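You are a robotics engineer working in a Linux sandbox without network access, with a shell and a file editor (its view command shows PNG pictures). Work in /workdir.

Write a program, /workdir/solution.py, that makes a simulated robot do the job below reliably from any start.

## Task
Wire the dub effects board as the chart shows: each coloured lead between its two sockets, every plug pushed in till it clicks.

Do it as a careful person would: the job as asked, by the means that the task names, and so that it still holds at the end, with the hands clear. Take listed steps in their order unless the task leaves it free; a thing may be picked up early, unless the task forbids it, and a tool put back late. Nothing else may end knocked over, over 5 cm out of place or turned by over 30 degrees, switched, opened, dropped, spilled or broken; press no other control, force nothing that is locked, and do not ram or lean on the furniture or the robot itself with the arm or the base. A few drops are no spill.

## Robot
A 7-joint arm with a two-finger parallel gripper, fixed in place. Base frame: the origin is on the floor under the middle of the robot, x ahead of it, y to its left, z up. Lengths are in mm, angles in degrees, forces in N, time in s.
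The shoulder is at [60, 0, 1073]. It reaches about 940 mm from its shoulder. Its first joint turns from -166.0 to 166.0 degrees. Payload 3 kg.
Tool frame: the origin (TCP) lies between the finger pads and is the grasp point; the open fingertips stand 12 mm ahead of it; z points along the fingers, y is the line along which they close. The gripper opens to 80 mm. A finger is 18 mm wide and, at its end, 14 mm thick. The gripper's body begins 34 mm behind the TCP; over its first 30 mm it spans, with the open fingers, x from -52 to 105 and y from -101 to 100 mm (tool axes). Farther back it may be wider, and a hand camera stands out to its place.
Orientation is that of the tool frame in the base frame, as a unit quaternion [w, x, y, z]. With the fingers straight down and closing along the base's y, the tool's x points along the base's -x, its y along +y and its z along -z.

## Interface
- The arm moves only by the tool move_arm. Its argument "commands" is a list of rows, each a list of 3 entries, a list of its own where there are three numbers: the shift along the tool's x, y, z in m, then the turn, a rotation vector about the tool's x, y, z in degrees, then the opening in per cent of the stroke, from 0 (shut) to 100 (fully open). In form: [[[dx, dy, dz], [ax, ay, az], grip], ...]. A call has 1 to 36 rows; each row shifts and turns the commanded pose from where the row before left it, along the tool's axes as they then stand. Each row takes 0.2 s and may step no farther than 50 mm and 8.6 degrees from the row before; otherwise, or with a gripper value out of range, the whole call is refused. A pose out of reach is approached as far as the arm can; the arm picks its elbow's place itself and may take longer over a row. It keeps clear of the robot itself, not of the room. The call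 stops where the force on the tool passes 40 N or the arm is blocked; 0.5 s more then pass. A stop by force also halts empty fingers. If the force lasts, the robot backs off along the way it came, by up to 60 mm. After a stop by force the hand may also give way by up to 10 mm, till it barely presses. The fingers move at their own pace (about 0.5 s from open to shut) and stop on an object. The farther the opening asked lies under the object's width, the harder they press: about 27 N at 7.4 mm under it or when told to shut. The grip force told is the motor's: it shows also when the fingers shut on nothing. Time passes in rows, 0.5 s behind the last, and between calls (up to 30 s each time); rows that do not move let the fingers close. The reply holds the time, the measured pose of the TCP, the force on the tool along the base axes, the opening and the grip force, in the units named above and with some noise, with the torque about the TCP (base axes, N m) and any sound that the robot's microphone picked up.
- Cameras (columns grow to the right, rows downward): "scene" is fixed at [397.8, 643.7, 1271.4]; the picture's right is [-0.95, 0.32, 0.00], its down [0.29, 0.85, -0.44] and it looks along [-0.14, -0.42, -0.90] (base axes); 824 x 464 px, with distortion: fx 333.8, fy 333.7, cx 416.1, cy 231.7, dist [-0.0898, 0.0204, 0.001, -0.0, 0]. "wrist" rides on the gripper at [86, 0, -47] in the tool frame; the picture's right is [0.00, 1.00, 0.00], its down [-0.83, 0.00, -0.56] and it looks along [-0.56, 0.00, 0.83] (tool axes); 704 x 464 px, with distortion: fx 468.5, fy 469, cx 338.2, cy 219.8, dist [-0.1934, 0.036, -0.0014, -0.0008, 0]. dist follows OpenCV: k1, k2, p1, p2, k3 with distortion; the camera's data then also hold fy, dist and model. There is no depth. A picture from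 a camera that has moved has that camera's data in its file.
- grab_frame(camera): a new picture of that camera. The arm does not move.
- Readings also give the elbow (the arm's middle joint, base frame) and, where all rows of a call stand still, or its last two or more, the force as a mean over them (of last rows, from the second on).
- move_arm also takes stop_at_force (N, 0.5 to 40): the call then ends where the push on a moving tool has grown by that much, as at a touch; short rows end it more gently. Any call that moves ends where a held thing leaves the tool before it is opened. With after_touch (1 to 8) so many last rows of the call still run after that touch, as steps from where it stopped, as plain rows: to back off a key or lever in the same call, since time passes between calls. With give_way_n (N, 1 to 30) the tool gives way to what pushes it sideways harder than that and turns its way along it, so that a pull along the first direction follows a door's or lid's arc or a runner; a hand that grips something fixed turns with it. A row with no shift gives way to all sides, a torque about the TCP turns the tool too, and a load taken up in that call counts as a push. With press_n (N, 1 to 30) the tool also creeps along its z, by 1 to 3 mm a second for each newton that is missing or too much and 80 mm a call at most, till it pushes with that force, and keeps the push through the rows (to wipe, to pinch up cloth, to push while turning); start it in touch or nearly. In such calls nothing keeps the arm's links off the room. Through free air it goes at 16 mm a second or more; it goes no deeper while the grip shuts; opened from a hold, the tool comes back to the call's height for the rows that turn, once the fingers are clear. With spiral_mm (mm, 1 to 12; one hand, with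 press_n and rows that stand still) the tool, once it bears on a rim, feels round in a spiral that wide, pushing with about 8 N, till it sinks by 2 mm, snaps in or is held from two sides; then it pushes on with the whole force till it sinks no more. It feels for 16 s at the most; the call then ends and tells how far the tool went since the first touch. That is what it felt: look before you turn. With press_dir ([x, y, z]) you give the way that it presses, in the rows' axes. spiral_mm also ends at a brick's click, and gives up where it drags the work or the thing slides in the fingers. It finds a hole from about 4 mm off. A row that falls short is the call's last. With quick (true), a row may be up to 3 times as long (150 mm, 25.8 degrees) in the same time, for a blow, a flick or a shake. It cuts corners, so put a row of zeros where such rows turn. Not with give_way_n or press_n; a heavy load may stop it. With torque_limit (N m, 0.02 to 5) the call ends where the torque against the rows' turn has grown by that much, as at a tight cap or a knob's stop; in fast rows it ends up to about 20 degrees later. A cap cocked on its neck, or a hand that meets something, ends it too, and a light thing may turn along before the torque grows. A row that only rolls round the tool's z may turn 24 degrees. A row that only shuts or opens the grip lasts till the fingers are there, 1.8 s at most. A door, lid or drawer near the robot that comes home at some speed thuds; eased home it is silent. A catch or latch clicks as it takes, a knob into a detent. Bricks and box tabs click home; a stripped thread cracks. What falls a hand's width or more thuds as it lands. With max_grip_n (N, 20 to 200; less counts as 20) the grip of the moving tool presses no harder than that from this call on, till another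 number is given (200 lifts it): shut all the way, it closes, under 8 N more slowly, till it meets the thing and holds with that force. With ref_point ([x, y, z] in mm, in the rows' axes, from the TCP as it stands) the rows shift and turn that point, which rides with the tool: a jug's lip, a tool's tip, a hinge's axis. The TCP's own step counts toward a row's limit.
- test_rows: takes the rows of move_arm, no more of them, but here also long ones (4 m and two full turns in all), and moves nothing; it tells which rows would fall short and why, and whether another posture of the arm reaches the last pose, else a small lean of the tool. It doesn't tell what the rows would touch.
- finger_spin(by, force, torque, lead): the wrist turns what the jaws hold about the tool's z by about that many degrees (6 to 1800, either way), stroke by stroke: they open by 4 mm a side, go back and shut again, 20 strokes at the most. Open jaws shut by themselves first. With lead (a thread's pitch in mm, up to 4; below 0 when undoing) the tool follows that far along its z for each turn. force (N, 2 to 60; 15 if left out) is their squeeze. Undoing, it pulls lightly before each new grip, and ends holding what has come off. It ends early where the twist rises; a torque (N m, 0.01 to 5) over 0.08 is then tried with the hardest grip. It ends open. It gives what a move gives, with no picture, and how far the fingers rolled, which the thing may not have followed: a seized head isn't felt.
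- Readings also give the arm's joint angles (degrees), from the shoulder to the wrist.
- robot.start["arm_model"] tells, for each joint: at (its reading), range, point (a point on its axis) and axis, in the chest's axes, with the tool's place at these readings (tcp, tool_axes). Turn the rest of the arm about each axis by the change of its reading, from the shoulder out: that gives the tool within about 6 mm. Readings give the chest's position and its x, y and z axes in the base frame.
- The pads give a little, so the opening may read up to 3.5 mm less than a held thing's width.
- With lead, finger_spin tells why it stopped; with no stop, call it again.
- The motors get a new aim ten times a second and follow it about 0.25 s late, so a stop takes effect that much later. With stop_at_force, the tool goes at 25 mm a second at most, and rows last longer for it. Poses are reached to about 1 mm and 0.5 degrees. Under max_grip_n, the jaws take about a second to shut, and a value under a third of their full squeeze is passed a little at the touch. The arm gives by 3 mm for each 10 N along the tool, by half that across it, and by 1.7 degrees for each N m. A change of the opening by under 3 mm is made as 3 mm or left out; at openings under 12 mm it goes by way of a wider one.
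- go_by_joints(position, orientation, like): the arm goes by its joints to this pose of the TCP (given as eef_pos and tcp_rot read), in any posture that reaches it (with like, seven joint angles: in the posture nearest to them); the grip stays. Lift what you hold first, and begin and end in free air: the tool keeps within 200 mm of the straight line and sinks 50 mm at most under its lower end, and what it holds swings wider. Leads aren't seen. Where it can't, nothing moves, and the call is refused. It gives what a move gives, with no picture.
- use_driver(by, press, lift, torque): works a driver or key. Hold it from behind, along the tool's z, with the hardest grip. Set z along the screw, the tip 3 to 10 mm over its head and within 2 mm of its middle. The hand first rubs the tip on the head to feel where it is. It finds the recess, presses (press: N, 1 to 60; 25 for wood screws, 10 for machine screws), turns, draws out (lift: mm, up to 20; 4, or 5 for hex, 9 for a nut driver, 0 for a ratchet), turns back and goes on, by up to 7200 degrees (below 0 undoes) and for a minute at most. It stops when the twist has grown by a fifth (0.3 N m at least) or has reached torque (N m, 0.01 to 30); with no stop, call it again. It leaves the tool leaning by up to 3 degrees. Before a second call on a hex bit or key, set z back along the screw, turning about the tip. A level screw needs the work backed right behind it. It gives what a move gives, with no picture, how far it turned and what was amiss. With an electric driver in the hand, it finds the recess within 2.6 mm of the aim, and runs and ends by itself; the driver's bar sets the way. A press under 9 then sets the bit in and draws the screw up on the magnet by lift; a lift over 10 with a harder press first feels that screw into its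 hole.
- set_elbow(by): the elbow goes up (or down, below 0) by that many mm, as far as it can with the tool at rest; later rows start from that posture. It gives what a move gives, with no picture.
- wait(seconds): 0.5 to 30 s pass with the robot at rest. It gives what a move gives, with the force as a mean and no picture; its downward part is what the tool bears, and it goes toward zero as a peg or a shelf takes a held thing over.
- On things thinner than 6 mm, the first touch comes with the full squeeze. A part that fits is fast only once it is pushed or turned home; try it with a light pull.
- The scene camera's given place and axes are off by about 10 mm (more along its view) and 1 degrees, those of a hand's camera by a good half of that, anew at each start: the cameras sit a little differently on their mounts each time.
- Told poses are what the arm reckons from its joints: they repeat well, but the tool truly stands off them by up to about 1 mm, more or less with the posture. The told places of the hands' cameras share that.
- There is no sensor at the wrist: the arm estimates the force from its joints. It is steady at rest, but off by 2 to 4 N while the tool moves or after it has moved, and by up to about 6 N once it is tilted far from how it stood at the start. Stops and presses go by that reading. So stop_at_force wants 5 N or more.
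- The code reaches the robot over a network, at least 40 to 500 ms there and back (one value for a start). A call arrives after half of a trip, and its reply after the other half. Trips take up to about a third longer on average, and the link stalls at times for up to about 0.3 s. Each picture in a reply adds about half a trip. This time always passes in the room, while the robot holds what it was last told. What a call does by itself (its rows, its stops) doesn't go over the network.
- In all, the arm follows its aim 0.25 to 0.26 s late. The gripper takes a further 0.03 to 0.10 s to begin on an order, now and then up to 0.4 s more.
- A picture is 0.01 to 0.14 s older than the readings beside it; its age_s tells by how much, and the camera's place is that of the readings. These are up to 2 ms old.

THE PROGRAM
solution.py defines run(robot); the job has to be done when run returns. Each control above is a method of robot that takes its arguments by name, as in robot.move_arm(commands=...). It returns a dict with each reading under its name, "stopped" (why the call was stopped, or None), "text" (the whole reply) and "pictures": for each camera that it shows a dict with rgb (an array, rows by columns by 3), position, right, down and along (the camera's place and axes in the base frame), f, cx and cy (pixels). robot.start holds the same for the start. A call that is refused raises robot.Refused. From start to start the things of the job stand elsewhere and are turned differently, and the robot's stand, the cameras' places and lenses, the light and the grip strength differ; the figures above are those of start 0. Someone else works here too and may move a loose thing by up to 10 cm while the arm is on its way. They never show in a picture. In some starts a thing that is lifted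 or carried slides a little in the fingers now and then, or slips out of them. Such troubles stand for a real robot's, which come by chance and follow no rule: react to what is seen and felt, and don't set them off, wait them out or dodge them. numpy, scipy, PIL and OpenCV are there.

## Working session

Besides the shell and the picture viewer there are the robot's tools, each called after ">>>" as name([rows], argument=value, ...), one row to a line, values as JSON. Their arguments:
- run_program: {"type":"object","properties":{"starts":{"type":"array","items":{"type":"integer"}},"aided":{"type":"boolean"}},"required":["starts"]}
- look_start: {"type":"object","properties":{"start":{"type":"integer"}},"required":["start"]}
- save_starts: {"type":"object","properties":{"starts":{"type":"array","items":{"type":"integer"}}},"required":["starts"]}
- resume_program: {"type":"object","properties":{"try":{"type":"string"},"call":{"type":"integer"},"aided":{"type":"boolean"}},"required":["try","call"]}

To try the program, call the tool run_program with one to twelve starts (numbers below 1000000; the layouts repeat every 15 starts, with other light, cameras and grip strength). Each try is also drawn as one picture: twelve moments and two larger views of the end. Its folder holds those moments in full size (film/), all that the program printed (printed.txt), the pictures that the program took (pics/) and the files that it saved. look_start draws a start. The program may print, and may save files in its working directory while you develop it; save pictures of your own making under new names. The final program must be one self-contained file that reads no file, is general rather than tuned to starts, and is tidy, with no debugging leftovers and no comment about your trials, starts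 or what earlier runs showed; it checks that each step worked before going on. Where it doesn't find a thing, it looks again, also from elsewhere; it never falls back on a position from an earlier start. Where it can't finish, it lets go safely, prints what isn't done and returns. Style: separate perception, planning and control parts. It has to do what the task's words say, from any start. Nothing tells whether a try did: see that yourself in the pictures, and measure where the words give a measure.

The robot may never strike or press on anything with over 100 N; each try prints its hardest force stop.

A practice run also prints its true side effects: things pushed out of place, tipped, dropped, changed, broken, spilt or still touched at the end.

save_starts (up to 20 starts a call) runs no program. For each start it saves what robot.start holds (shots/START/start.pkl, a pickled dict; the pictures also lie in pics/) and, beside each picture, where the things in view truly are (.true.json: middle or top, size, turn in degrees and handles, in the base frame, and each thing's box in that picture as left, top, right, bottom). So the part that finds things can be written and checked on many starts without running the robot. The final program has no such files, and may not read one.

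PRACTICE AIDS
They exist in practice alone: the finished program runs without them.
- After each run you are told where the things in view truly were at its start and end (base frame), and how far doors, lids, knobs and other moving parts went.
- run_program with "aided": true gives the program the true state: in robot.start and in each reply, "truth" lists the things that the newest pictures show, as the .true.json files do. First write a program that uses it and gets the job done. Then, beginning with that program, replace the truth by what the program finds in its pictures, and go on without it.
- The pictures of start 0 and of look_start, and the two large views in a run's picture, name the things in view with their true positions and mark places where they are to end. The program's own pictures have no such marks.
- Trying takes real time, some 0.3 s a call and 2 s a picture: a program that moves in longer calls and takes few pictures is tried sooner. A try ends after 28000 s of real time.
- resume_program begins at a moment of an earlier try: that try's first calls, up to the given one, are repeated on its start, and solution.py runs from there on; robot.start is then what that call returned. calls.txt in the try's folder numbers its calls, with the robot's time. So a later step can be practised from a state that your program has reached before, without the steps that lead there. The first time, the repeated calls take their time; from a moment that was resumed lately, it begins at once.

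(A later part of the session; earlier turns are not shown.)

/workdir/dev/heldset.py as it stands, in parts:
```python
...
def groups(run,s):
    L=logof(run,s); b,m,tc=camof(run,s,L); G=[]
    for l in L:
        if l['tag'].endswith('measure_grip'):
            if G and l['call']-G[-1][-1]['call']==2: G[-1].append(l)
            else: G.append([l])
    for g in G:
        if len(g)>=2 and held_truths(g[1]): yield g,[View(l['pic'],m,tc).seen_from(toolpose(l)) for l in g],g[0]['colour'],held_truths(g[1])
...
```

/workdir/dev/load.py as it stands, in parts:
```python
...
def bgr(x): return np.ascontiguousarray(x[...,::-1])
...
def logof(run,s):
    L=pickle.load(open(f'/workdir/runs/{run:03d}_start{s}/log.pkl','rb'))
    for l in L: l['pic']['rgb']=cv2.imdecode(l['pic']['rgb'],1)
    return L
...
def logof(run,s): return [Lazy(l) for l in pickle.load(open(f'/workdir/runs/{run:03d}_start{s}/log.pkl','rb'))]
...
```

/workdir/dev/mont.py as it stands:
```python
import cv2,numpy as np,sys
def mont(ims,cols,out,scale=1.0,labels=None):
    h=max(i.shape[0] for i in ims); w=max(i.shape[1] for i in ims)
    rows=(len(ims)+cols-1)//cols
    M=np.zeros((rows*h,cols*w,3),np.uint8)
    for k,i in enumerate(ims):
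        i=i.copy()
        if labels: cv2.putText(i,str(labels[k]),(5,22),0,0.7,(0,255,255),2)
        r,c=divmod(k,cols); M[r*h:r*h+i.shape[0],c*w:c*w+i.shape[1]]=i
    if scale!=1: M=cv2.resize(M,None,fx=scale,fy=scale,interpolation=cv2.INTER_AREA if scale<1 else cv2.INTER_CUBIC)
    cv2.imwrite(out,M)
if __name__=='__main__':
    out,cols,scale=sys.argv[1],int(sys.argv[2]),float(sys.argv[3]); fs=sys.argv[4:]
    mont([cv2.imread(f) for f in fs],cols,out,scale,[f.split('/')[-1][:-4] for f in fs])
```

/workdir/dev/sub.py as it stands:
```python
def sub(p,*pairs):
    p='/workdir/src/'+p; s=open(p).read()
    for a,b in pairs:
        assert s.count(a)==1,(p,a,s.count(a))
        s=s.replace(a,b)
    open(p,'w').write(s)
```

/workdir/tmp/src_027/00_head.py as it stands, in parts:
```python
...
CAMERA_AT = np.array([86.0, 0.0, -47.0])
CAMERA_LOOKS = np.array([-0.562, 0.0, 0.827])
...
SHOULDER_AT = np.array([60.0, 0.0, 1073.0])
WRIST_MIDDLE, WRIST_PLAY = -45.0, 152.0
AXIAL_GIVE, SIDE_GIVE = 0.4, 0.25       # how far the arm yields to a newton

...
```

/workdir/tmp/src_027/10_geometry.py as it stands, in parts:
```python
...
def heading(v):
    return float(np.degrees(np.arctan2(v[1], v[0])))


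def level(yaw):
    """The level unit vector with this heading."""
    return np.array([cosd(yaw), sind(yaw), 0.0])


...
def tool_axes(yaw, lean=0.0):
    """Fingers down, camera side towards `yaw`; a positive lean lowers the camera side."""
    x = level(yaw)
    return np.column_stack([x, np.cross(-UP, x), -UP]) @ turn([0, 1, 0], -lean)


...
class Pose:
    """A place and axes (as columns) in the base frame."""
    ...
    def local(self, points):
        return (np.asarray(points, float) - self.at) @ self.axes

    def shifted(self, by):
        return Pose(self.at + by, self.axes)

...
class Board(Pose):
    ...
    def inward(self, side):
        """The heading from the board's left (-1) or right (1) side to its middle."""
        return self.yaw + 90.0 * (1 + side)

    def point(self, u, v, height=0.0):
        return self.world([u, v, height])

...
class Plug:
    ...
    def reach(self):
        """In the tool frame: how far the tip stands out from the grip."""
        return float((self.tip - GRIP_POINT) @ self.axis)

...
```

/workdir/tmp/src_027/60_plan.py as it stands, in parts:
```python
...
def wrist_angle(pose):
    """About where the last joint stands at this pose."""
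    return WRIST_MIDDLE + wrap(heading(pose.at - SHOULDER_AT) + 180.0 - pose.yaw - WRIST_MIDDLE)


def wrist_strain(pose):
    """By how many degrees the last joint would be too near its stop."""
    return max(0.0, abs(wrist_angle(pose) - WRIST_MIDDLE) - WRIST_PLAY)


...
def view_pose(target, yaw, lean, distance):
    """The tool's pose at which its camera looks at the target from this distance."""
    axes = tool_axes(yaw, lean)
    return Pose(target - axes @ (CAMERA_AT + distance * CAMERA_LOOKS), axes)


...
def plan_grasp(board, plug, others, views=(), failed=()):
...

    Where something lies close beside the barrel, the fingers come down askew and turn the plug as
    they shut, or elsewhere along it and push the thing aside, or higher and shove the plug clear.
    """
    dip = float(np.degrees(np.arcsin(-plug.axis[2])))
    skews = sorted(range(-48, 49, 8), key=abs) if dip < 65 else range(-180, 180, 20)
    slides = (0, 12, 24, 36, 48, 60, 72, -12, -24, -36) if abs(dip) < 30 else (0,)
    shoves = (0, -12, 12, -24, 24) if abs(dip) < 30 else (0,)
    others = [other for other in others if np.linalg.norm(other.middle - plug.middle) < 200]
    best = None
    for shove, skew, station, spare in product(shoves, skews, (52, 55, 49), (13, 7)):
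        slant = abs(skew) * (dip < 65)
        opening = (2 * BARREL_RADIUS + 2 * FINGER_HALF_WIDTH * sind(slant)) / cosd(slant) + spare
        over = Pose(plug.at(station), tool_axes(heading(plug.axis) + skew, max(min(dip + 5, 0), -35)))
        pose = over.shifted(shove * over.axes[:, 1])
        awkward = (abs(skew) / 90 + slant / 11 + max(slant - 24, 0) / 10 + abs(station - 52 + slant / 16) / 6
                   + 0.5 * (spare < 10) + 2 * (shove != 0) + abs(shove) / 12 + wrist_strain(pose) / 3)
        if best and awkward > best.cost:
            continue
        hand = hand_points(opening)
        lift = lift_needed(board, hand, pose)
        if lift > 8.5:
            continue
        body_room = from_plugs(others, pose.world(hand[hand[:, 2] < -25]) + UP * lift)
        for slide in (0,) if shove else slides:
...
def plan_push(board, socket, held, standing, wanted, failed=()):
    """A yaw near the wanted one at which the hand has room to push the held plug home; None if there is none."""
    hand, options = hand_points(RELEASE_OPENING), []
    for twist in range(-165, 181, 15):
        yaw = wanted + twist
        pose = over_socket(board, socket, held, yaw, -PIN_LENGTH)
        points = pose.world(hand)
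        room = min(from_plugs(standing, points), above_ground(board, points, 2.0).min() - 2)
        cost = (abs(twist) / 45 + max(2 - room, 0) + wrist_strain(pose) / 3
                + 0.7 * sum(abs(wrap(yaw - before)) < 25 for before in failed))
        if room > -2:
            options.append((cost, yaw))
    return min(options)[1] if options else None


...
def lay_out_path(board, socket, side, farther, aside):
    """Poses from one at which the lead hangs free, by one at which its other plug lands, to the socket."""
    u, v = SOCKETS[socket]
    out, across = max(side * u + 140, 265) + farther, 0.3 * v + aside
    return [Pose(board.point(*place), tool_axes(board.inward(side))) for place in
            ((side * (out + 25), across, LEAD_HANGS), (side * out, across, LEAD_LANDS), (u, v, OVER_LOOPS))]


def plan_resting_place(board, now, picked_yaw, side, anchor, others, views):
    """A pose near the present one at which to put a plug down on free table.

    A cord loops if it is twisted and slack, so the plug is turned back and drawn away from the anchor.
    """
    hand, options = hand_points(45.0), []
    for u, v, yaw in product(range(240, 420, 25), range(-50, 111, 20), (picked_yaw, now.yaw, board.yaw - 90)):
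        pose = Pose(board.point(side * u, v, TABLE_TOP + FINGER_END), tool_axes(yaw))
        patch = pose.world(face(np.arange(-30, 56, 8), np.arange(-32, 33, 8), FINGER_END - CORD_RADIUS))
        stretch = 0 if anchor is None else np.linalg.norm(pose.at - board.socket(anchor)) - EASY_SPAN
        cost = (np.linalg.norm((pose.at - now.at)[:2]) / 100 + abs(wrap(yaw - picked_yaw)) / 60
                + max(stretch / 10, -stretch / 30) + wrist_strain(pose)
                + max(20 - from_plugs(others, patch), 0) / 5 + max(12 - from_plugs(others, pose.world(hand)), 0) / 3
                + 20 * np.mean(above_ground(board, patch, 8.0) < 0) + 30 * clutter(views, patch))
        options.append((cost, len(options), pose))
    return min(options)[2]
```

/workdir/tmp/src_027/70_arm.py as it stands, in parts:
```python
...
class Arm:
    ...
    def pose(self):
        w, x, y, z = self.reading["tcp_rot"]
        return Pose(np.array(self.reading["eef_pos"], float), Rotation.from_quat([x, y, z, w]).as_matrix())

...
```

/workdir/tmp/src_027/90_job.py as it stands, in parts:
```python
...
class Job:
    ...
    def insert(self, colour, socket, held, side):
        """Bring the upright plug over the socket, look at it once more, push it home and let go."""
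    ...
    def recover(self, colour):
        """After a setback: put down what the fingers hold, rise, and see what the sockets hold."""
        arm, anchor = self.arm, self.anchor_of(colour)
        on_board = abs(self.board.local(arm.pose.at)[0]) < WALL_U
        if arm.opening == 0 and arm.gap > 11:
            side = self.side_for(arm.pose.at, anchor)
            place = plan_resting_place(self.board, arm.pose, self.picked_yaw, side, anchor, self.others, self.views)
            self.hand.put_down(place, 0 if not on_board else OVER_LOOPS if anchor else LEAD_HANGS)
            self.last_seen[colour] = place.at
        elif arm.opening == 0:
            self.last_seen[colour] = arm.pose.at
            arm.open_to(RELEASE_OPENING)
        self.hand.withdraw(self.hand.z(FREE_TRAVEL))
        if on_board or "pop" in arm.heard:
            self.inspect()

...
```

View /workdir/tmp/a.png

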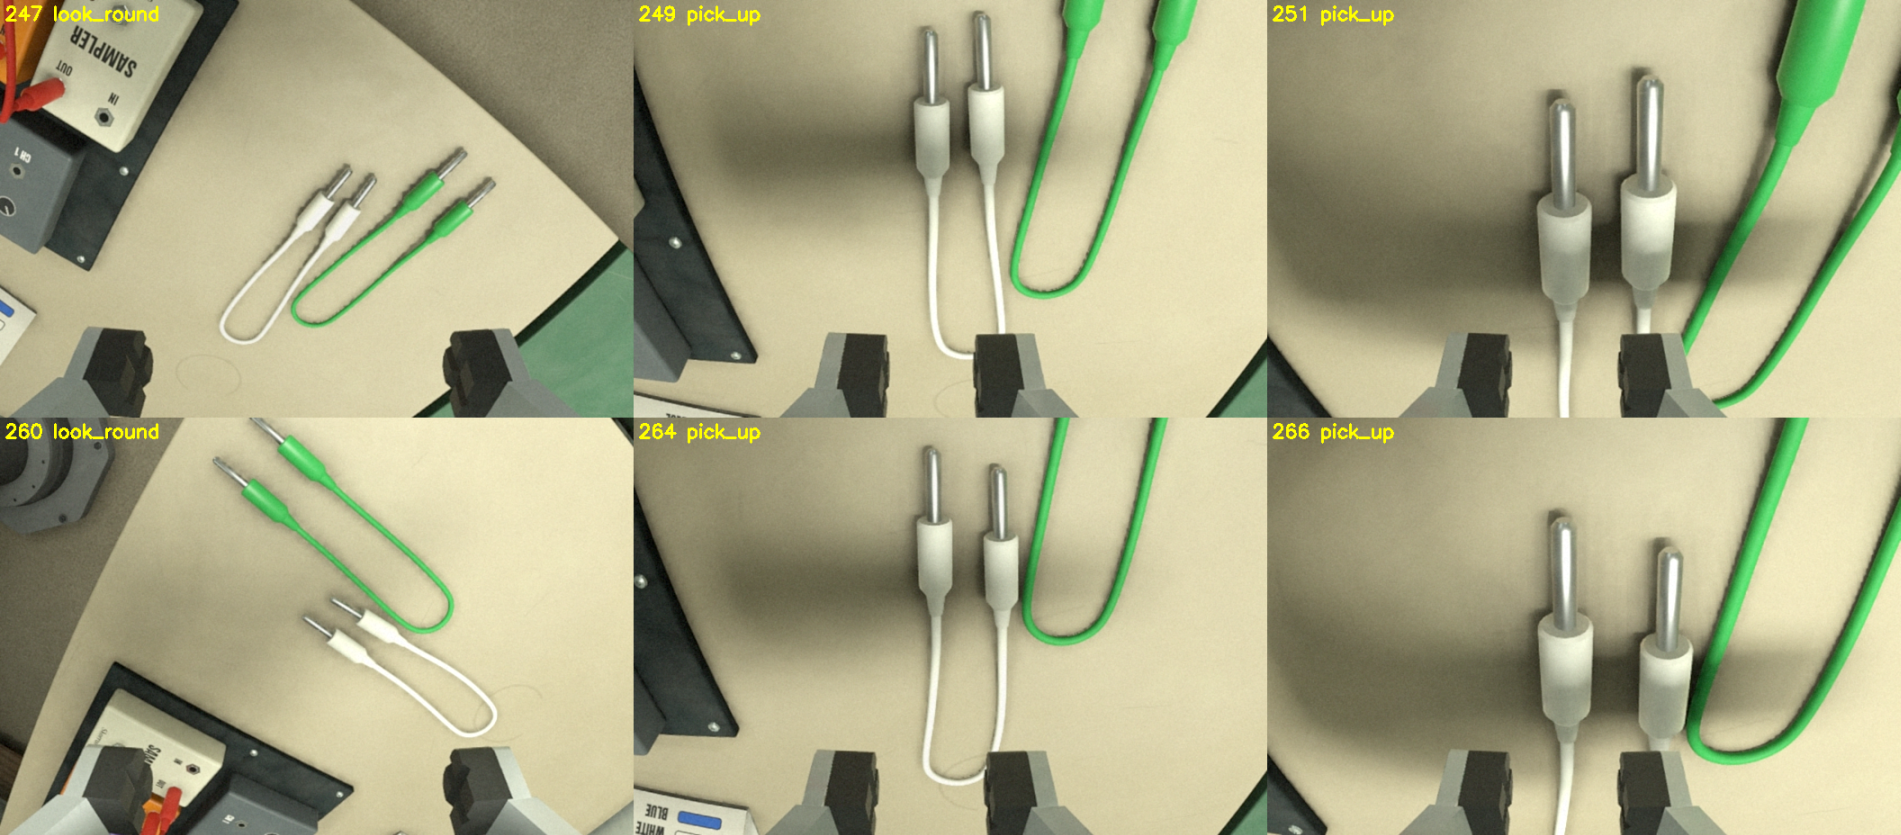

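```bash
cd /workdir; cat > tmp/t60.py <<'P'
import re,glob,numpy as np
rows=[]
for d in sorted(glob.glob('runs/02[178]_start*')):
    N=open(d+'/notes.txt').read().splitlines(); M=open(d+'/moves.txt').read().splitlines()
    mv={int(re.match(r'\[(\d+)\]',m).group(1)):m for m in M}
    for i,l in enumerate(N):
        n=re.match(r'\[(\d+)\]',l)
        if not n: continue
        n=int(n.group(1))
        if ' pick open' in l or 'SETBACK pick_up/pick' in l:
            k=n; seq=[]
            while k in mv and 'pick_up/pick' in mv[k]: seq.append(mv[k]); k-=1
            seq=seq[::-1]
            at=lambda m:np.array([float(x) for x in re.search(r' at\[([^\]]*)\]',m).group(1).split()])
            dist=np.linalg.norm((at(seq[-1])-at(seq[0]))[:2])
            if ' pick open' in l:
                nxt=[x for x in N[i+1:i+6]]
                h=next((x for x in nxt if 'held_plug' in x),''); r=re.search(r'sw(\S+) reach(\S+)',h)
                bad=any('SETBACK' in x and ('sits badly' in x) for x in N[i+1:i+4])
                s=re.search(r'open(\d+) slide(\S+) (?:shove(\d+) )?cost(\S+)',l).groups()
                rows.append((float(s[1]),d[5:],n,s,r.groups() if r else None,'BAD' if bad else ''))
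            else: rows.append((None,d[5:],n,f'dist{dist:.0f}',l[l.find('pick ')+5:][:90],'FAIL'))
z=[r for r in rows if r[0] is not None and abs(r[0])<1]
print('no slide',len(z),'bad',sum(r[5]=='BAD' for r in z))
for r in z:
    if r[5]: print(r)
for r in sorted([r for r in rows if r[0] is not None and abs(r[0])>=1]): print(r)
for r in rows:
    if r[0] is None: print(r)
P
python3 tmp/t60.py; grep -h "isn't where" runs/02*/notes.txt | head
```

```text
no slide 333 bad 6
(0.0, '021_start104', 86, ('28', '0', None, '0.0'), ('86', '48.1'), 'BAD')
(0.0, '021_start108', 154, ('28', '0', None, '0.5'), ('88', '41.3'), 'BAD')
(-0.0, '027_start114', 34, ('28', '-0', '12', '3.0'), ('102', '51.3'), 'BAD')
(0.0, '027_start119', 85, ('28', '0', '0', '0.5'), ('90', '57.1'), 'BAD')
(0.0, '028_start207', 418, ('42', '0', '24', '15.0'), ('84', '63.4'), 'BAD')
(0.0, '028_start209', 203, ('34', '0', '0', '2.5'), ('85', '46.1'), 'BAD')
(-36.0, '021_start111', 34, ('22', '-36', None, '2.9'), ('89', '58.7'), '')
(-36.0, '021_start111', 114, ('28', '-36', None, '2.4'), ('62', '50.2'), '')
(-36.0, '027_start115', 200, ('28', '-36', '0', '6.2'), ('79', '50.9'), '')
(-36.0, '027_start118', 162, ('28', '-36', '0', '2.7'), ('95', '52.2'), '')
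(-36.0, '027_start119', 344, ('28', '-36', '0', '2.5'), ('116', '60.3'), 'BAD')
(-36.0, '027_start125', 505, ('28', '-36', '0', '2.5'), ('92', '59.3'), 'BAD')
(-36.0, '028_start201', 36, ('22', '-36', '0', '2.9'), ('87', '59.3'), 'BAD')
(-36.0, '028_start201', 287, ('22', '-36', '0', '3.4'), ('89', '61.6'), 'BAD')
(-36.0, '028_start203', 246, ('31', '-36', '0', '3.6'), ('87', '59.3'), 'BAD')
(-36.0, '028_start206', 292, ('28', '-36', '0', '2.4'), ('82', '56.7'), 'BAD')
(-35.0, '027_start123', 93, ('34', '-35', '0', '6.4'), ('68', '51.0'), '')
(-33.0, '021_start103', 152, ('37', '-33', None, '4.8'), ('90', '52.9'), '')
(-33.0, '021_start110', 183, ('37', '-33', None, '5.3'), ('80', '57.9'), '')
(-33.0, '027_start125', 226, ('37', '-33', '0', '5.2'), None, '')
(-24.0, '021_start110', 285, ('28', '-24', None, '2.0'), ('86', '50.7'), '')
(-24.0, '027_start116', 368, ('28', '-24', '0', '2.0'), ('82', '68.9'), 'BAD')
(-24.0, '027_start125', 85, ('28', '-24', '0', '2.0'), ('96', '49.2'), '')
(-24.0, '028_start200', 303, ('28', '-24', '0', '2.0'), ('77', '55.8'), '')
(-24.0, '028_start203', 98, ('28', '-24', '0', '2.0'), ('71', '52.9'), '')
(-24.0, '028_start203', 532, ('31', '-24', '0', '3.2'), ('107', '53.1'), '')
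(-22.0, '027_start118', 33, ('37', '-22', '0', '4.7'), ('92', '52.6'), '')
(-12.0, '021_start100', 82, ('28', '-12', None, '1.5'), ('88', '55.1'), '')
(-12.0, '021_start101', 89, ('28', '-12', None, '1.5'), ('76', '55.5'), '')
(-12.0, '021_start104', 313, ('28', '-12', None, '1.6'), ('79', '52.4'), '')
(-12.0, '021_start111', 161, ('28', '-12', None, '1.5'), ('95', '52.2'), '')
(-12.0, '027_start119', 209, ('28', '-12', '0', '1.5'), ('96', '53.4'), '')
(-12.0, '027_start124', 86, ('31', '-12', '0', '2.6'), ('77', '70.3'), 'BAD')
(-12.0, '027_start125', 110, ('28', '-12', '0', '1.5'), ('86', '52.0'), '')
(-12.0, '028_start201', 161, ('28', '-12', '0', '1.5'), ('94', '51.5'), '')
(-12.0, '028_start201', 386, ('28', '-12', '0', '2.2'), ('83', '50.7'), '')
(-12.0, '028_start205', 84, ('28', '-12', '0', '1.5'), ('90', '54.1'), '')
(-12.0, '028_start207', 106, ('28', '-12', '0', '2.0'), ('96', '51.2'), '')
(-12.0, '028_start210', 89, ('28', '-12', '0', '1.5'), ('95', '54.7'), '')
(11.0, '021_start108', 632, ('37', '11', None, '4.7'), ('84', '53.4'), '')
(12.0, '027_start113', 286, ('28', '12', '0', '2.0'), ('87', '57.0'), 'BAD')
(12.0, '028_start201', 213, ('28', '12', '0', '1.5'), ('75', '57.0'), 'BAD')
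(12.0, '028_start203', 341, ('28', '12', '0', '1.5'), ('87', '54.7'), '')
(12.0, '028_start208', 331, ('28', '12', '0', '1.5'), ('76', '50.3'), '')
(12.0, '028_start209', 342, ('22', '12', '0', '2.5'), ('89', '53.6'), '')
(22.0, '021_start104', 35, ('31', '22', None, '4.9'), ('95', '50.9'), '')
(23.0, '028_start208', 106, ('34', '23', '0', '3.8'), ('87', '50.6'), '')
(24.0, '021_start100', 131, ('28', '24', None, '2.0'), ('93', '51.7'), '')
(24.0, '021_start100', 297, ('28', '24', None, '2.2'), ('89', '49.9'), '')
(24.0, '021_start103', 460, ('28', '24', None, '2.0'), ('86', '51.8'), '')
(24.0, '027_start115', 134, ('28', '24', '0', '2.0'), ('91', '52.3'), '')
(24.0, '027_start115', 393, ('28', '24', '0', '2.0'), ('72', '54.5'), '')
(24.0, '027_start124', 110, ('28', '24', '0', '2.0'), ('73', '51.0'), '')
(24.0, '028_start200', 429, ('28', '24', '0', '2.0'), ('84', '51.1'), '')
(24.0, '028_start205', 134, ('28', '24', '0', '2.0'), ('93', '52.2'), '')
(36.0, '027_start113', 34, ('22', '36', '0', '3.0'), ('94', '51.3'), '')
(36.0, '028_start202', 55, ('28', '36', '0', '2.9'), ('103', '55.1'), '')
(36.0, '028_start205', 186, ('28', '36', '0', '2.7'), ('83', '52.1'), '')
(36.0, '028_start205', 236, ('28', '36', '0', '2.4'), ('89', '51.3'), '')
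(36.0, '028_start208', 496, ('28', '36', '0', '2.4'), ('91', '28.2'), 'BAD')
(41.0, '027_start115', 294, ('42', '41', '0', '8.0'), ('72', '55.1'), '')
(48.0, '021_start100', 231, ('28', '48', None, '2.9'), ('88', '51.7'), '')
(48.0, '021_start107', 178, ('28', '48', None, '3.9'), ('21', '40.8'), 'BAD')
(72.0, '028_start203', 46, ('28', '72', '0', '3.9'), ('93', '52.4'), '')
(None, '021_start100', 280, 'dist1', "the fingers don't hold just a plug's barrel t499 at(187,24,20) F(1,3,2) gap3.6 q(9,43,25,1", 'FAIL')
(None, '021_start103', 85, 'dist61', "the fingers don't hold just a plug's barrel t153 at(333,0,-27) F(1,1,-2) gap24.1 q(15,40,-", 'FAIL')
(None, '021_start108', 189, 'dist1', "something is in the fingers' way t360 at(-231,38,-21) F(0,-2,4) gap27.8 q(65,37,0,120,0,23", 'FAIL')
(None, '021_start108', 200, 'dist1', "something is in the fingers' way t389 at(-220,48,-14) F(-1,-1,4) gap27.6 q(64,37,0,119,1,2", 'FAIL')
(None, '021_start108', 211, 'dist0', "something is in the fingers' way t416 at(-235,45,-21) F(-1,-1,3) gap28.3 q(65,38,0,118,0,2", 'FAIL')
(None, '021_start108', 685, 'dist1', "something is in the fingers' way t1271 at(-228,61,-10) F(0,-1,4) gap27.7 q(73,38,-8,115,11", 'FAIL')
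(None, '021_start108', 696, 'dist1', "something is in the fingers' way t1297 at(-241,56,-8) F(0,0,4) gap28.2 q(74,38,-8,116,11,2", 'FAIL')
(None, '021_start108', 707, 'dist1', "something is in the fingers' way t1324 at(-227,37,-11) F(1,2,4) gap27.7 q(73,36,-8,120,10,", 'FAIL')
(None, '021_start108', 763, 'dist12', "the fingers don't hold just a plug's barrel t1435 at(-218,4,-9) F(-4,3,11) gap3.8 q(68,32,", 'FAIL')
(None, '021_start108', 860, 'dist2', "something is in the fingers' way t1640 at(-224,-44,-7) F(3,-2,5) gap31.2 q(76,28,-7,137,12", 'FAIL')
(None, '021_start108', 880, 'dist1', "something is in the fingers' way t1688 at(-246,-29,-13) F(2,-2,3) gap28.0 q(81,31,-10,131,", 'FAIL')
(None, '021_start108', 891, 'dist2', "something is in the fingers' way t1714 at(-244,-6,-16) F(2,-1,6) gap28.0 q(83,34,-13,127,1", 'FAIL')
(None, '027_start115', 273, 'dist63', "something is in the fingers' way t501 at(-72,-78,14) F(-2,0,0) gap47.4 q(79,30,-18,128,21,", 'FAIL')
(None, '027_start119', 313, 'dist36', "the fingers don't hold just a plug's barrel t642 at(300,42,-23) F(1,-2,4) gap6.5 q(5,55,8,", 'FAIL')
(None, '027_start119', 328, 'dist35', "the fingers don't hold just a plug's barrel t681 at(326,35,-27) F(2,0,-1) gap6.5 q(3,57,8,", 'FAIL')
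(None, '028_start200', 84, 'dist1', "the fingers don't hold just a plug's barrel t153 at(291,36,-6) F(1,0,-1) gap0.0 q(19,42,-6", 'FAIL')
(None, '028_start200', 413, 'dist2', "the fingers don't hold just a plug's barrel t802 at(-241,54,14) F(1,0,0) gap0.0 q(63,34,2,", 'FAIL')
(None, '028_start203', 31, 'dist13', "something is in the fingers' way t60 at(229,32,-16) F(-3,1,5) gap27.4 q(14,47,2,98,-4,34,-", 'FAIL')
(None, '028_start203', 326, 'dist51', "something is in the fingers' way t736 at(361,-1,-13) F(1,1,1) gap27.4 q(1,54,6,84,-8,43,-1", 'FAIL')
(None, '028_start203', 497, 'dist60', "the fingers don't hold just a plug's barrel t1107 at(331,-48,-26) F(-2,-1,1) gap21.4 q(-1,", 'FAIL')
(None, '028_start203', 516, 'dist60', "the fingers don't hold just a plug's barrel t1154 at(249,-28,-27) F(-1,1,0) gap5.0 q(6,44,", 'FAIL')
(None, '028_start207', 88, 'dist37', "the fingers don't hold just a plug's barrel t170 at(-299,27,-13) F(2,0,6) gap0.0 q(42,61,3", 'FAIL')
(None, '028_start207', 256, 'dist72', "the fingers don't hold just a plug's barrel t501 at(-332,-1,-27) F(-1,-1,-1) gap5.0 q(71,5", 'FAIL')
(None, '028_start207', 271, 'dist60', "the fingers don't hold just a plug's barrel t538 at(-332,57,-26) F(-1,0,-1) gap5.2 q(70,61", 'FAIL')
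(None, '028_start207', 291, 'dist61', "the fingers don't hold just a plug's barrel t584 at(-330,104,-27) F(0,-1,-2) gap5.0 q(70,7", 'FAIL')
(None, '028_start208', 86, 'dist60', "the fingers don't hold just a plug's barrel t156 at(333,-1,-26) F(0,0,2) gap23.8 q(8,40,4,", 'FAIL')
(None, '028_start209', 188, 'dist61', "the fingers don't hold just a plug's barrel t411 at(-323,-3,-25) F(1,1,1) gap4.9 q(70,40,-", 'FAIL')
(None, '028_start209', 326, 'dist36', "the fingers don't hold just a plug's barrel t726 at(328,-24,-16) F(1,2,3) gap0.0 q(0,48,8,", 'FAIL')
[178] SETBACK pick_up the plug isn't where it was seen t332 at(-248,40,8) F(-2,1,1) gap28.3 q(67,34,0,119,1,27,97)
[833] SETBACK pick_up the plug isn't where it was seen t1579 at(-230,-41,8) F(0,1,2) gap33.4 q(61,26,6,136,-8,18,-67)
[842] SETBACK pick_up the plug isn't where it was seen t1605 at(-228,-27,8) F(1,-3,0) gap33.4 q(57,27,9,134,-12,20,-56)
[869] SETBACK pick_up the plug isn't where it was seen t1663 at(-231,-51,5) F(2,0,2) gap28.0 q(79,26,-9,137,12,18,-30)
[977] SETBACK pick_up the plug isn't where it was seen t1882 at(-128,28,48) F(-1,2,2) gap30.8 q(64,24,-8,128,4,30,-39)
[992] SETBACK pick_up the plug isn't where it was seen t1910 at(-128,28,48) F(-2,1,0) gap24.7 q(42,24,12,128,-11,30,-14)
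```

```bash
cd /workdir; cat > tmp/t61.py <<'P'
exec(open('/workdir/dev/load.py').read())
cases=eval(sys.argv[1]); ims=[];lab=[]
for run,s,c in cases:
    L=logof(run,s); P=[l for l in L if l['call']<c and l['tag'].endswith('pick_up')][-2]
    im=bgr(P['pic']['rgb']); ims.append(np.uint8(255*(im/255)**0.8)); lab.append(f"{run} {s} {c}")
mont(ims,4,'/workdir/tmp/a.png',0.68,lab)
P
python3 tmp/t61.py "[(21,103,85),(28,208,86),(28,209,188),(28,203,497),(28,203,516),(28,207,88),(28,209,326),(27,119,313),(28,201,36),(28,201,287),(28,203,246),(28,206,292),(27,116,368),(27,124,86),(28,208,496),(28,200,84)]"
```

```text
(no output)
```

View /workdir/tmp/a.png

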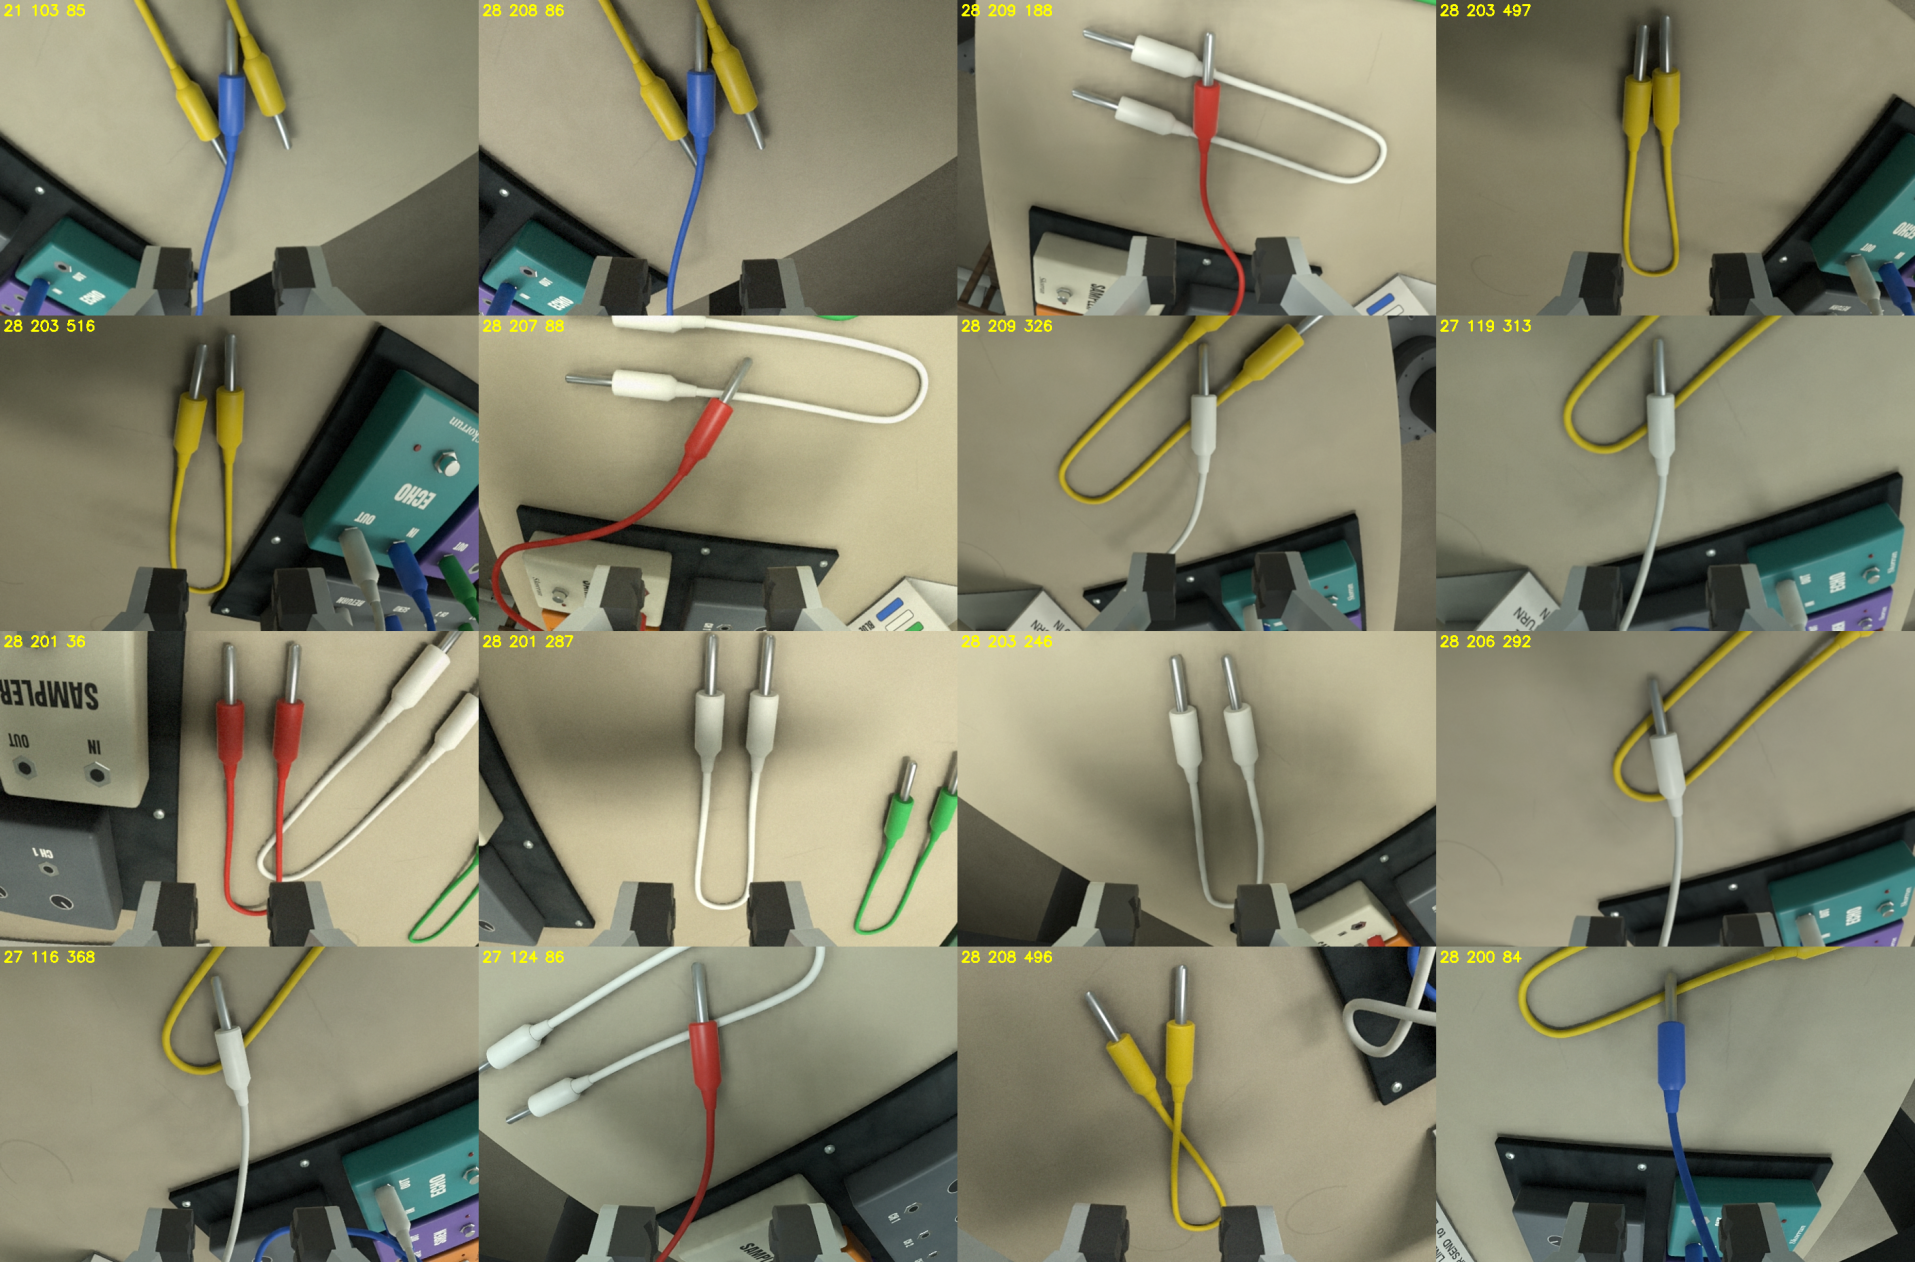

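```bash
cd /workdir; cp -r src tmp/src_028; python3 - <<'P'
import sys; sys.path.insert(0,'dev')
from sub import sub
sub('00_head.py',('''WRIST_MIDDLE, WRIST_PLAY = -45.0, 152.0
''','''ARM_LENGTH, WRIST_OFFSET, HAND_LENGTH = 705.0, 88.0, 210.0      # shoulder to wrist, to the tool's axis, to the TCP
WRIST_MIDDLE, WRIST_PLAY = -45.0, 152.0
'''))
sub('60_plan.py',
('''def wrist_strain(pose):
    """By how many degrees the last joint would be too near its stop."""
    return max(0.0, abs(wrist_angle(pose) - WRIST_MIDDLE) - WRIST_PLAY)
''','''def overreach(pose):
    """By how much the arm would be stretched too far at this pose."""
    x, y, z = pose.local(SHOULDER_AT)
    return max(0.0, np.hypot(np.hypot(x, y) - WRIST_OFFSET, z + HAND_LENGTH) - ARM_LENGTH)


def strain(pose):
    """The degrees by which the last joint would be too near its stop, plus the overreach."""
    return max(0.0, abs(wrist_angle(pose) - WRIST_MIDDLE) - WRIST_PLAY) + overreach(pose)


def drawn_into_reach(pose):
    return pose.shifted(overreach(pose) * level(heading(SHOULDER_AT - pose.at)))


def leant_into_reach(pose):
    return min((Pose(pose.at, tool_axes(pose.yaw, pose.lean + more)) for more in (0, 7, -7, 14, -14)), key=overreach)
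'''),
('''    return Pose(target - axes @ (CAMERA_AT + distance * CAMERA_LOOKS), axes)''',
 '''    return drawn_into_reach(Pose(target - axes @ (CAMERA_AT + distance * CAMERA_LOOKS), axes))'''),
('''    others = [other for other in others if np.linalg.norm(other.middle - plug.middle) < 200]
    best = None
''','''    others = [other for other in others if np.linalg.norm(other.middle - plug.middle) < 200]
    best = None
'''),
('''        over = Pose(plug.at(station), tool_axes(heading(plug.axis) + skew, max(min(dip + 5, 0), -35)))
''','''        over = Pose(plug.at(station), tool_axes(heading(plug.axis) + skew, max(min(dip + 5, 0), -35)))
        over = leant_into_reach(over) if overreach(over) else over
'''),
('abs(shove) / 12 + wrist_strain(pose) / 3','abs(shove) / 12 + strain(pose) / 3'),
('max(2 - room, 0) + wrist_strain(pose) / 3','max(2 - room, 0) + strain(pose) / 3'),
('-stretch / 30) + wrist_strain(pose)','-stretch / 30) + strain(pose)'),
('''    return [Pose(board.point(*place), tool_axes(board.inward(side))) for place in
''','''    return [drawn_into_reach(Pose(board.point(*place), tool_axes(board.inward(side)))) for place in
'''))
sub('90_job.py',('''        if arm.opening == 0 and arm.gap > 11:
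''','''        if arm.opening == 0 and arm.gap > (11 if on_board else 4.5):      # on the table, a pin or a boot will do
'''))
P
grep -n "wrist_strain" src/*.py dev/*.py tmp/t50.py; cat tmp/t50.py; cat dev/load.py; sed -n '/^def plan_grasp/,/^    return best/p' src/60_plan.py
```

```text
exec(open('/workdir/dev/load.py').read())
import time
ims=[];lab=[]
for run,s,c,home in eval(sys.argv[1]):
    L=logof(run,s); b,m,tc=camof(run,s,L); i=[k for k,l in enumerate(L) if l['call']==c][0]
    V=[View(l['pic'],m,tc) for l in L[i-1:i+1]]; col=L[i]['colour']
    ok=lambda p:(above_ground(b,p)>4.5)&(np.abs(b.local(p)[...,0])>185)
    P=[p for p in find_plugs(V,col,b.table_z,ok) if ok(p.middle)][:1]
    others=[standing_plug(b,k) for k in home]
    for p in P:
        p=fit_edges(V,col,p)[0]; t=time.time(); g=plan_grasp(b,p,others,V)
        print(s,c,b.local(p.at(52)),'h',round(wrap(heading(p.axis)-b.yaw)),'dip',round(np.degrees(np.arcsin(-p.axis[2]))),'->',g and (round(g.cost,1),round(wrap(g.pose.yaw-heading(p.axis))),round(g.opening),b.local(g.pose.at),b.local(g.entry.at)),round(time.time()-t,2))
        if not g and len(sys.argv)>2:
            for skew in range(-64,65,16):
                opening=(15+18*sind(abs(skew)))/cosd(skew)+7
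                pose=Pose(p.at(49),tool_axes(heading(p.axis)+skew,0)); hand=hand_points(opening); cl=np.where(hand[:,2]<FINGER_END,2.5,0.2)
                lo=cl-above_ground(b,pose.world(hand),2.0); k=np.argmax(lo); pose=pose.shifted(UP*max(lo[k],.5))
                print('   ',skew,'too_low %.1f'%lo[k],hand[k],'room %.1f'%from_plugs(others,pose.world(hand)))
import glob,pickle,json,sys
sys.path.insert(0,'/workdir/dev')
from mont import mont
for _f in sorted(glob.glob('/workdir/src/*.py')):
    exec(compile(open(_f).read(),_f,'exec'),globals())
np.set_printoptions(precision=2, suppress=True, linewidth=160)
def bgr(x): return np.ascontiguousarray(x[...,::-1])
def loadlog(run):
    L=pickle.load(open(glob.glob(f'/workdir/runs/{run:03d}_*/log.pkl')[0],'rb'))
    for l in L: l['pic']['rgb']=cv2.imdecode(l['pic']['rgb'],1)
    return L
def toolpose(l):
    w,x,y,z=l['state']['tcp_rot']; return Pose(np.array(l['state']['eef_pos']),Rotation.from_quat([x,y,z,w]).as_matrix())
def logof(run,s):
    L=pickle.load(open(f'/workdir/runs/{run:03d}_start{s}/log.pkl','rb'))
    for l in L: l['pic']['rgb']=cv2.imdecode(l['pic']['rgb'],1)
    return L
def flat_truth(truth,colour):
    """initial plugs: direction away from the lead's centre"""
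    lead=[t for t in truth if t['name']==colour+' patch lead']
    out=[]
    for t in truth:
        if t['name']==colour+' plug' and lead:
            c=np.array(t['centre']); a=max((level(t['yaw']+k*90) for k in range(4)),key=lambda a:a@(c-np.array(lead[0]['centre'])))
            out.append(Plug(c+39*a,a))
    return out
S8=(19,20,27,33,7,10,8,2,21,14)
def calof(run,s):
    import re
    t=[l for l in open(f'/workdir/runs/{run:03d}_start{s}/notes.txt') if 'board' in l][0]
    x=[float(k) for k in re.findall(r'-?\d+\.\d+(?:e-?\d+)?',t.replace('float64',''))]
    return Board(x[:3],x[3]),np.array(x[4:10])
class Lazy(dict):
    def __getitem__(s,k):
        v=dict.__getitem__(s,k)
        return dict(v,rgb=cv2.imdecode(v['rgb'],1)) if k=='pic' else v
def logof(run,s): return [Lazy(l) for l in pickle.load(open(f'/workdir/runs/{run:03d}_start{s}/log.pkl','rb'))]
def true_held(l):
    P=toolpose(l); ts=[t for t in l['truth'] if t['name'].endswith('plug')]
    if not ts: return None,None
    t=min(ts,key=lambda t:np.linalg.norm(np.array(t['centre'])-P.world([0,0,10]))); c=np.array(t['centre'])
    if np.linalg.norm(c-P.at)>40: return None,None
    x=unit(np.cross(P.axes[:,1],-UP)); a=x*sind(t['tilt'])-UP*cosd(t['tilt'])
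    return Plug(c+39*a,a).seen_from(P),t['name'].split()[0]
def theta(h): return heading([h.axis[2],h.axis[0]])
def draw(im,v,p,col=(0,0,255),off=(0,0),k=1):
    for q in outline(v,p.tip[None],p.axis[None])[0][0]: cv2.circle(im,tuple(np.int32(np.round((q-off+0.5)*k-0.5))),1,col,-1)
_cal8=None
def camof(run,s,L=None):
    """board, mount, table colour"""
    global _cal8
    L=L or logof(run,s)
    if run==8:
        _cal8=_cal8 or pickle.load(open('/workdir/tmp/cal8.pkl','rb')); at,yaw,m=_cal8[s]; b=Board(at,yaw)
    else: b,m=calof(run,s)
    return b,m,table_colour([View(l['pic'],m) for l in L if l['tag'].endswith('board') and l['cam']=='wrist'][:5],b)
def plan_grasp(board, plug, others, views=(), failed=()):
    """The best grasp across the barrel with the camera on the pin's side; None if there's no room.

    Where something lies close beside the barrel, the fingers come down askew and turn the plug as
    they shut, or elsewhere along it and push the thing aside, or higher and shove the plug clear.
    """
    dip = float(np.degrees(np.arcsin(-plug.axis[2])))
    skews = sorted(range(-48, 49, 8), key=abs) if dip < 65 else range(-180, 180, 20)
    slides = (0, 12, 24, 36, 48, 60, 72, -12, -24, -36) if abs(dip) < 30 else (0,)
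    shoves = (0, -12, 12, -24, 24) if abs(dip) < 30 else (0,)
    others = [other for other in others if np.linalg.norm(other.middle - plug.middle) < 200]
    best = None
    for shove, skew, station, spare in product(shoves, skews, (52, 55, 49), (13, 7)):
        slant = abs(skew) * (dip < 65)
        opening = (2 * BARREL_RADIUS + 2 * FINGER_HALF_WIDTH * sind(slant)) / cosd(slant) + spare
        over = Pose(plug.at(station), tool_axes(heading(plug.axis) + skew, max(min(dip + 5, 0), -35)))
        over = leant_into_reach(over) if overreach(over) else over
        pose = over.shifted(shove * over.axes[:, 1])
        awkward = (abs(skew) / 90 + slant / 11 + max(slant - 24, 0) / 10 + abs(station - 52 + slant / 16) / 6
                   + 0.5 * (spare < 10) + 2 * (shove != 0) + abs(shove) / 12 + strain(pose) / 3)
        if best and awkward > best.cost:
            continue
        hand = hand_points(opening)
        lift = lift_needed(board, hand, pose)
        if lift > 8.5:
            continue
        body_room = from_plugs(others, pose.world(hand[hand[:, 2] < -25]) + UP * lift)
        for slide in (0,) if shove else slides:
            entry = over.shifted(slide * level(heading(plug.axis)))
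            entry_lift = lift_needed(board, hand, entry, pose)
            grasp = Grasp(entry.shifted(UP * entry_lift), pose.shifted(UP * lift), pose.at - over.at,
                          opening, max(7 - entry_lift, 3.0))
            room = min(body_room, from_plugs(others, grasp.entry.world(hand)))
            if room < -0.5 or entry_lift > (15.5 if shove else lift + 0.1):
                continue
            cords = clutter(views, grasp.entry.world(footprint(opening)))
            grasp.cost = (awkward + max(lift - 5.5, 0) + (slide != 0) + abs(slide) / 25 + 1.5 * max(3 - room, 0)
                          + 4 * ramp(cords, 0.005, 0.05) + 12 * cords + 4 * sum(map(grasp.likeness, failed)))
            if best is None or grasp.cost < best.cost:
                best = grasp
    return best
```

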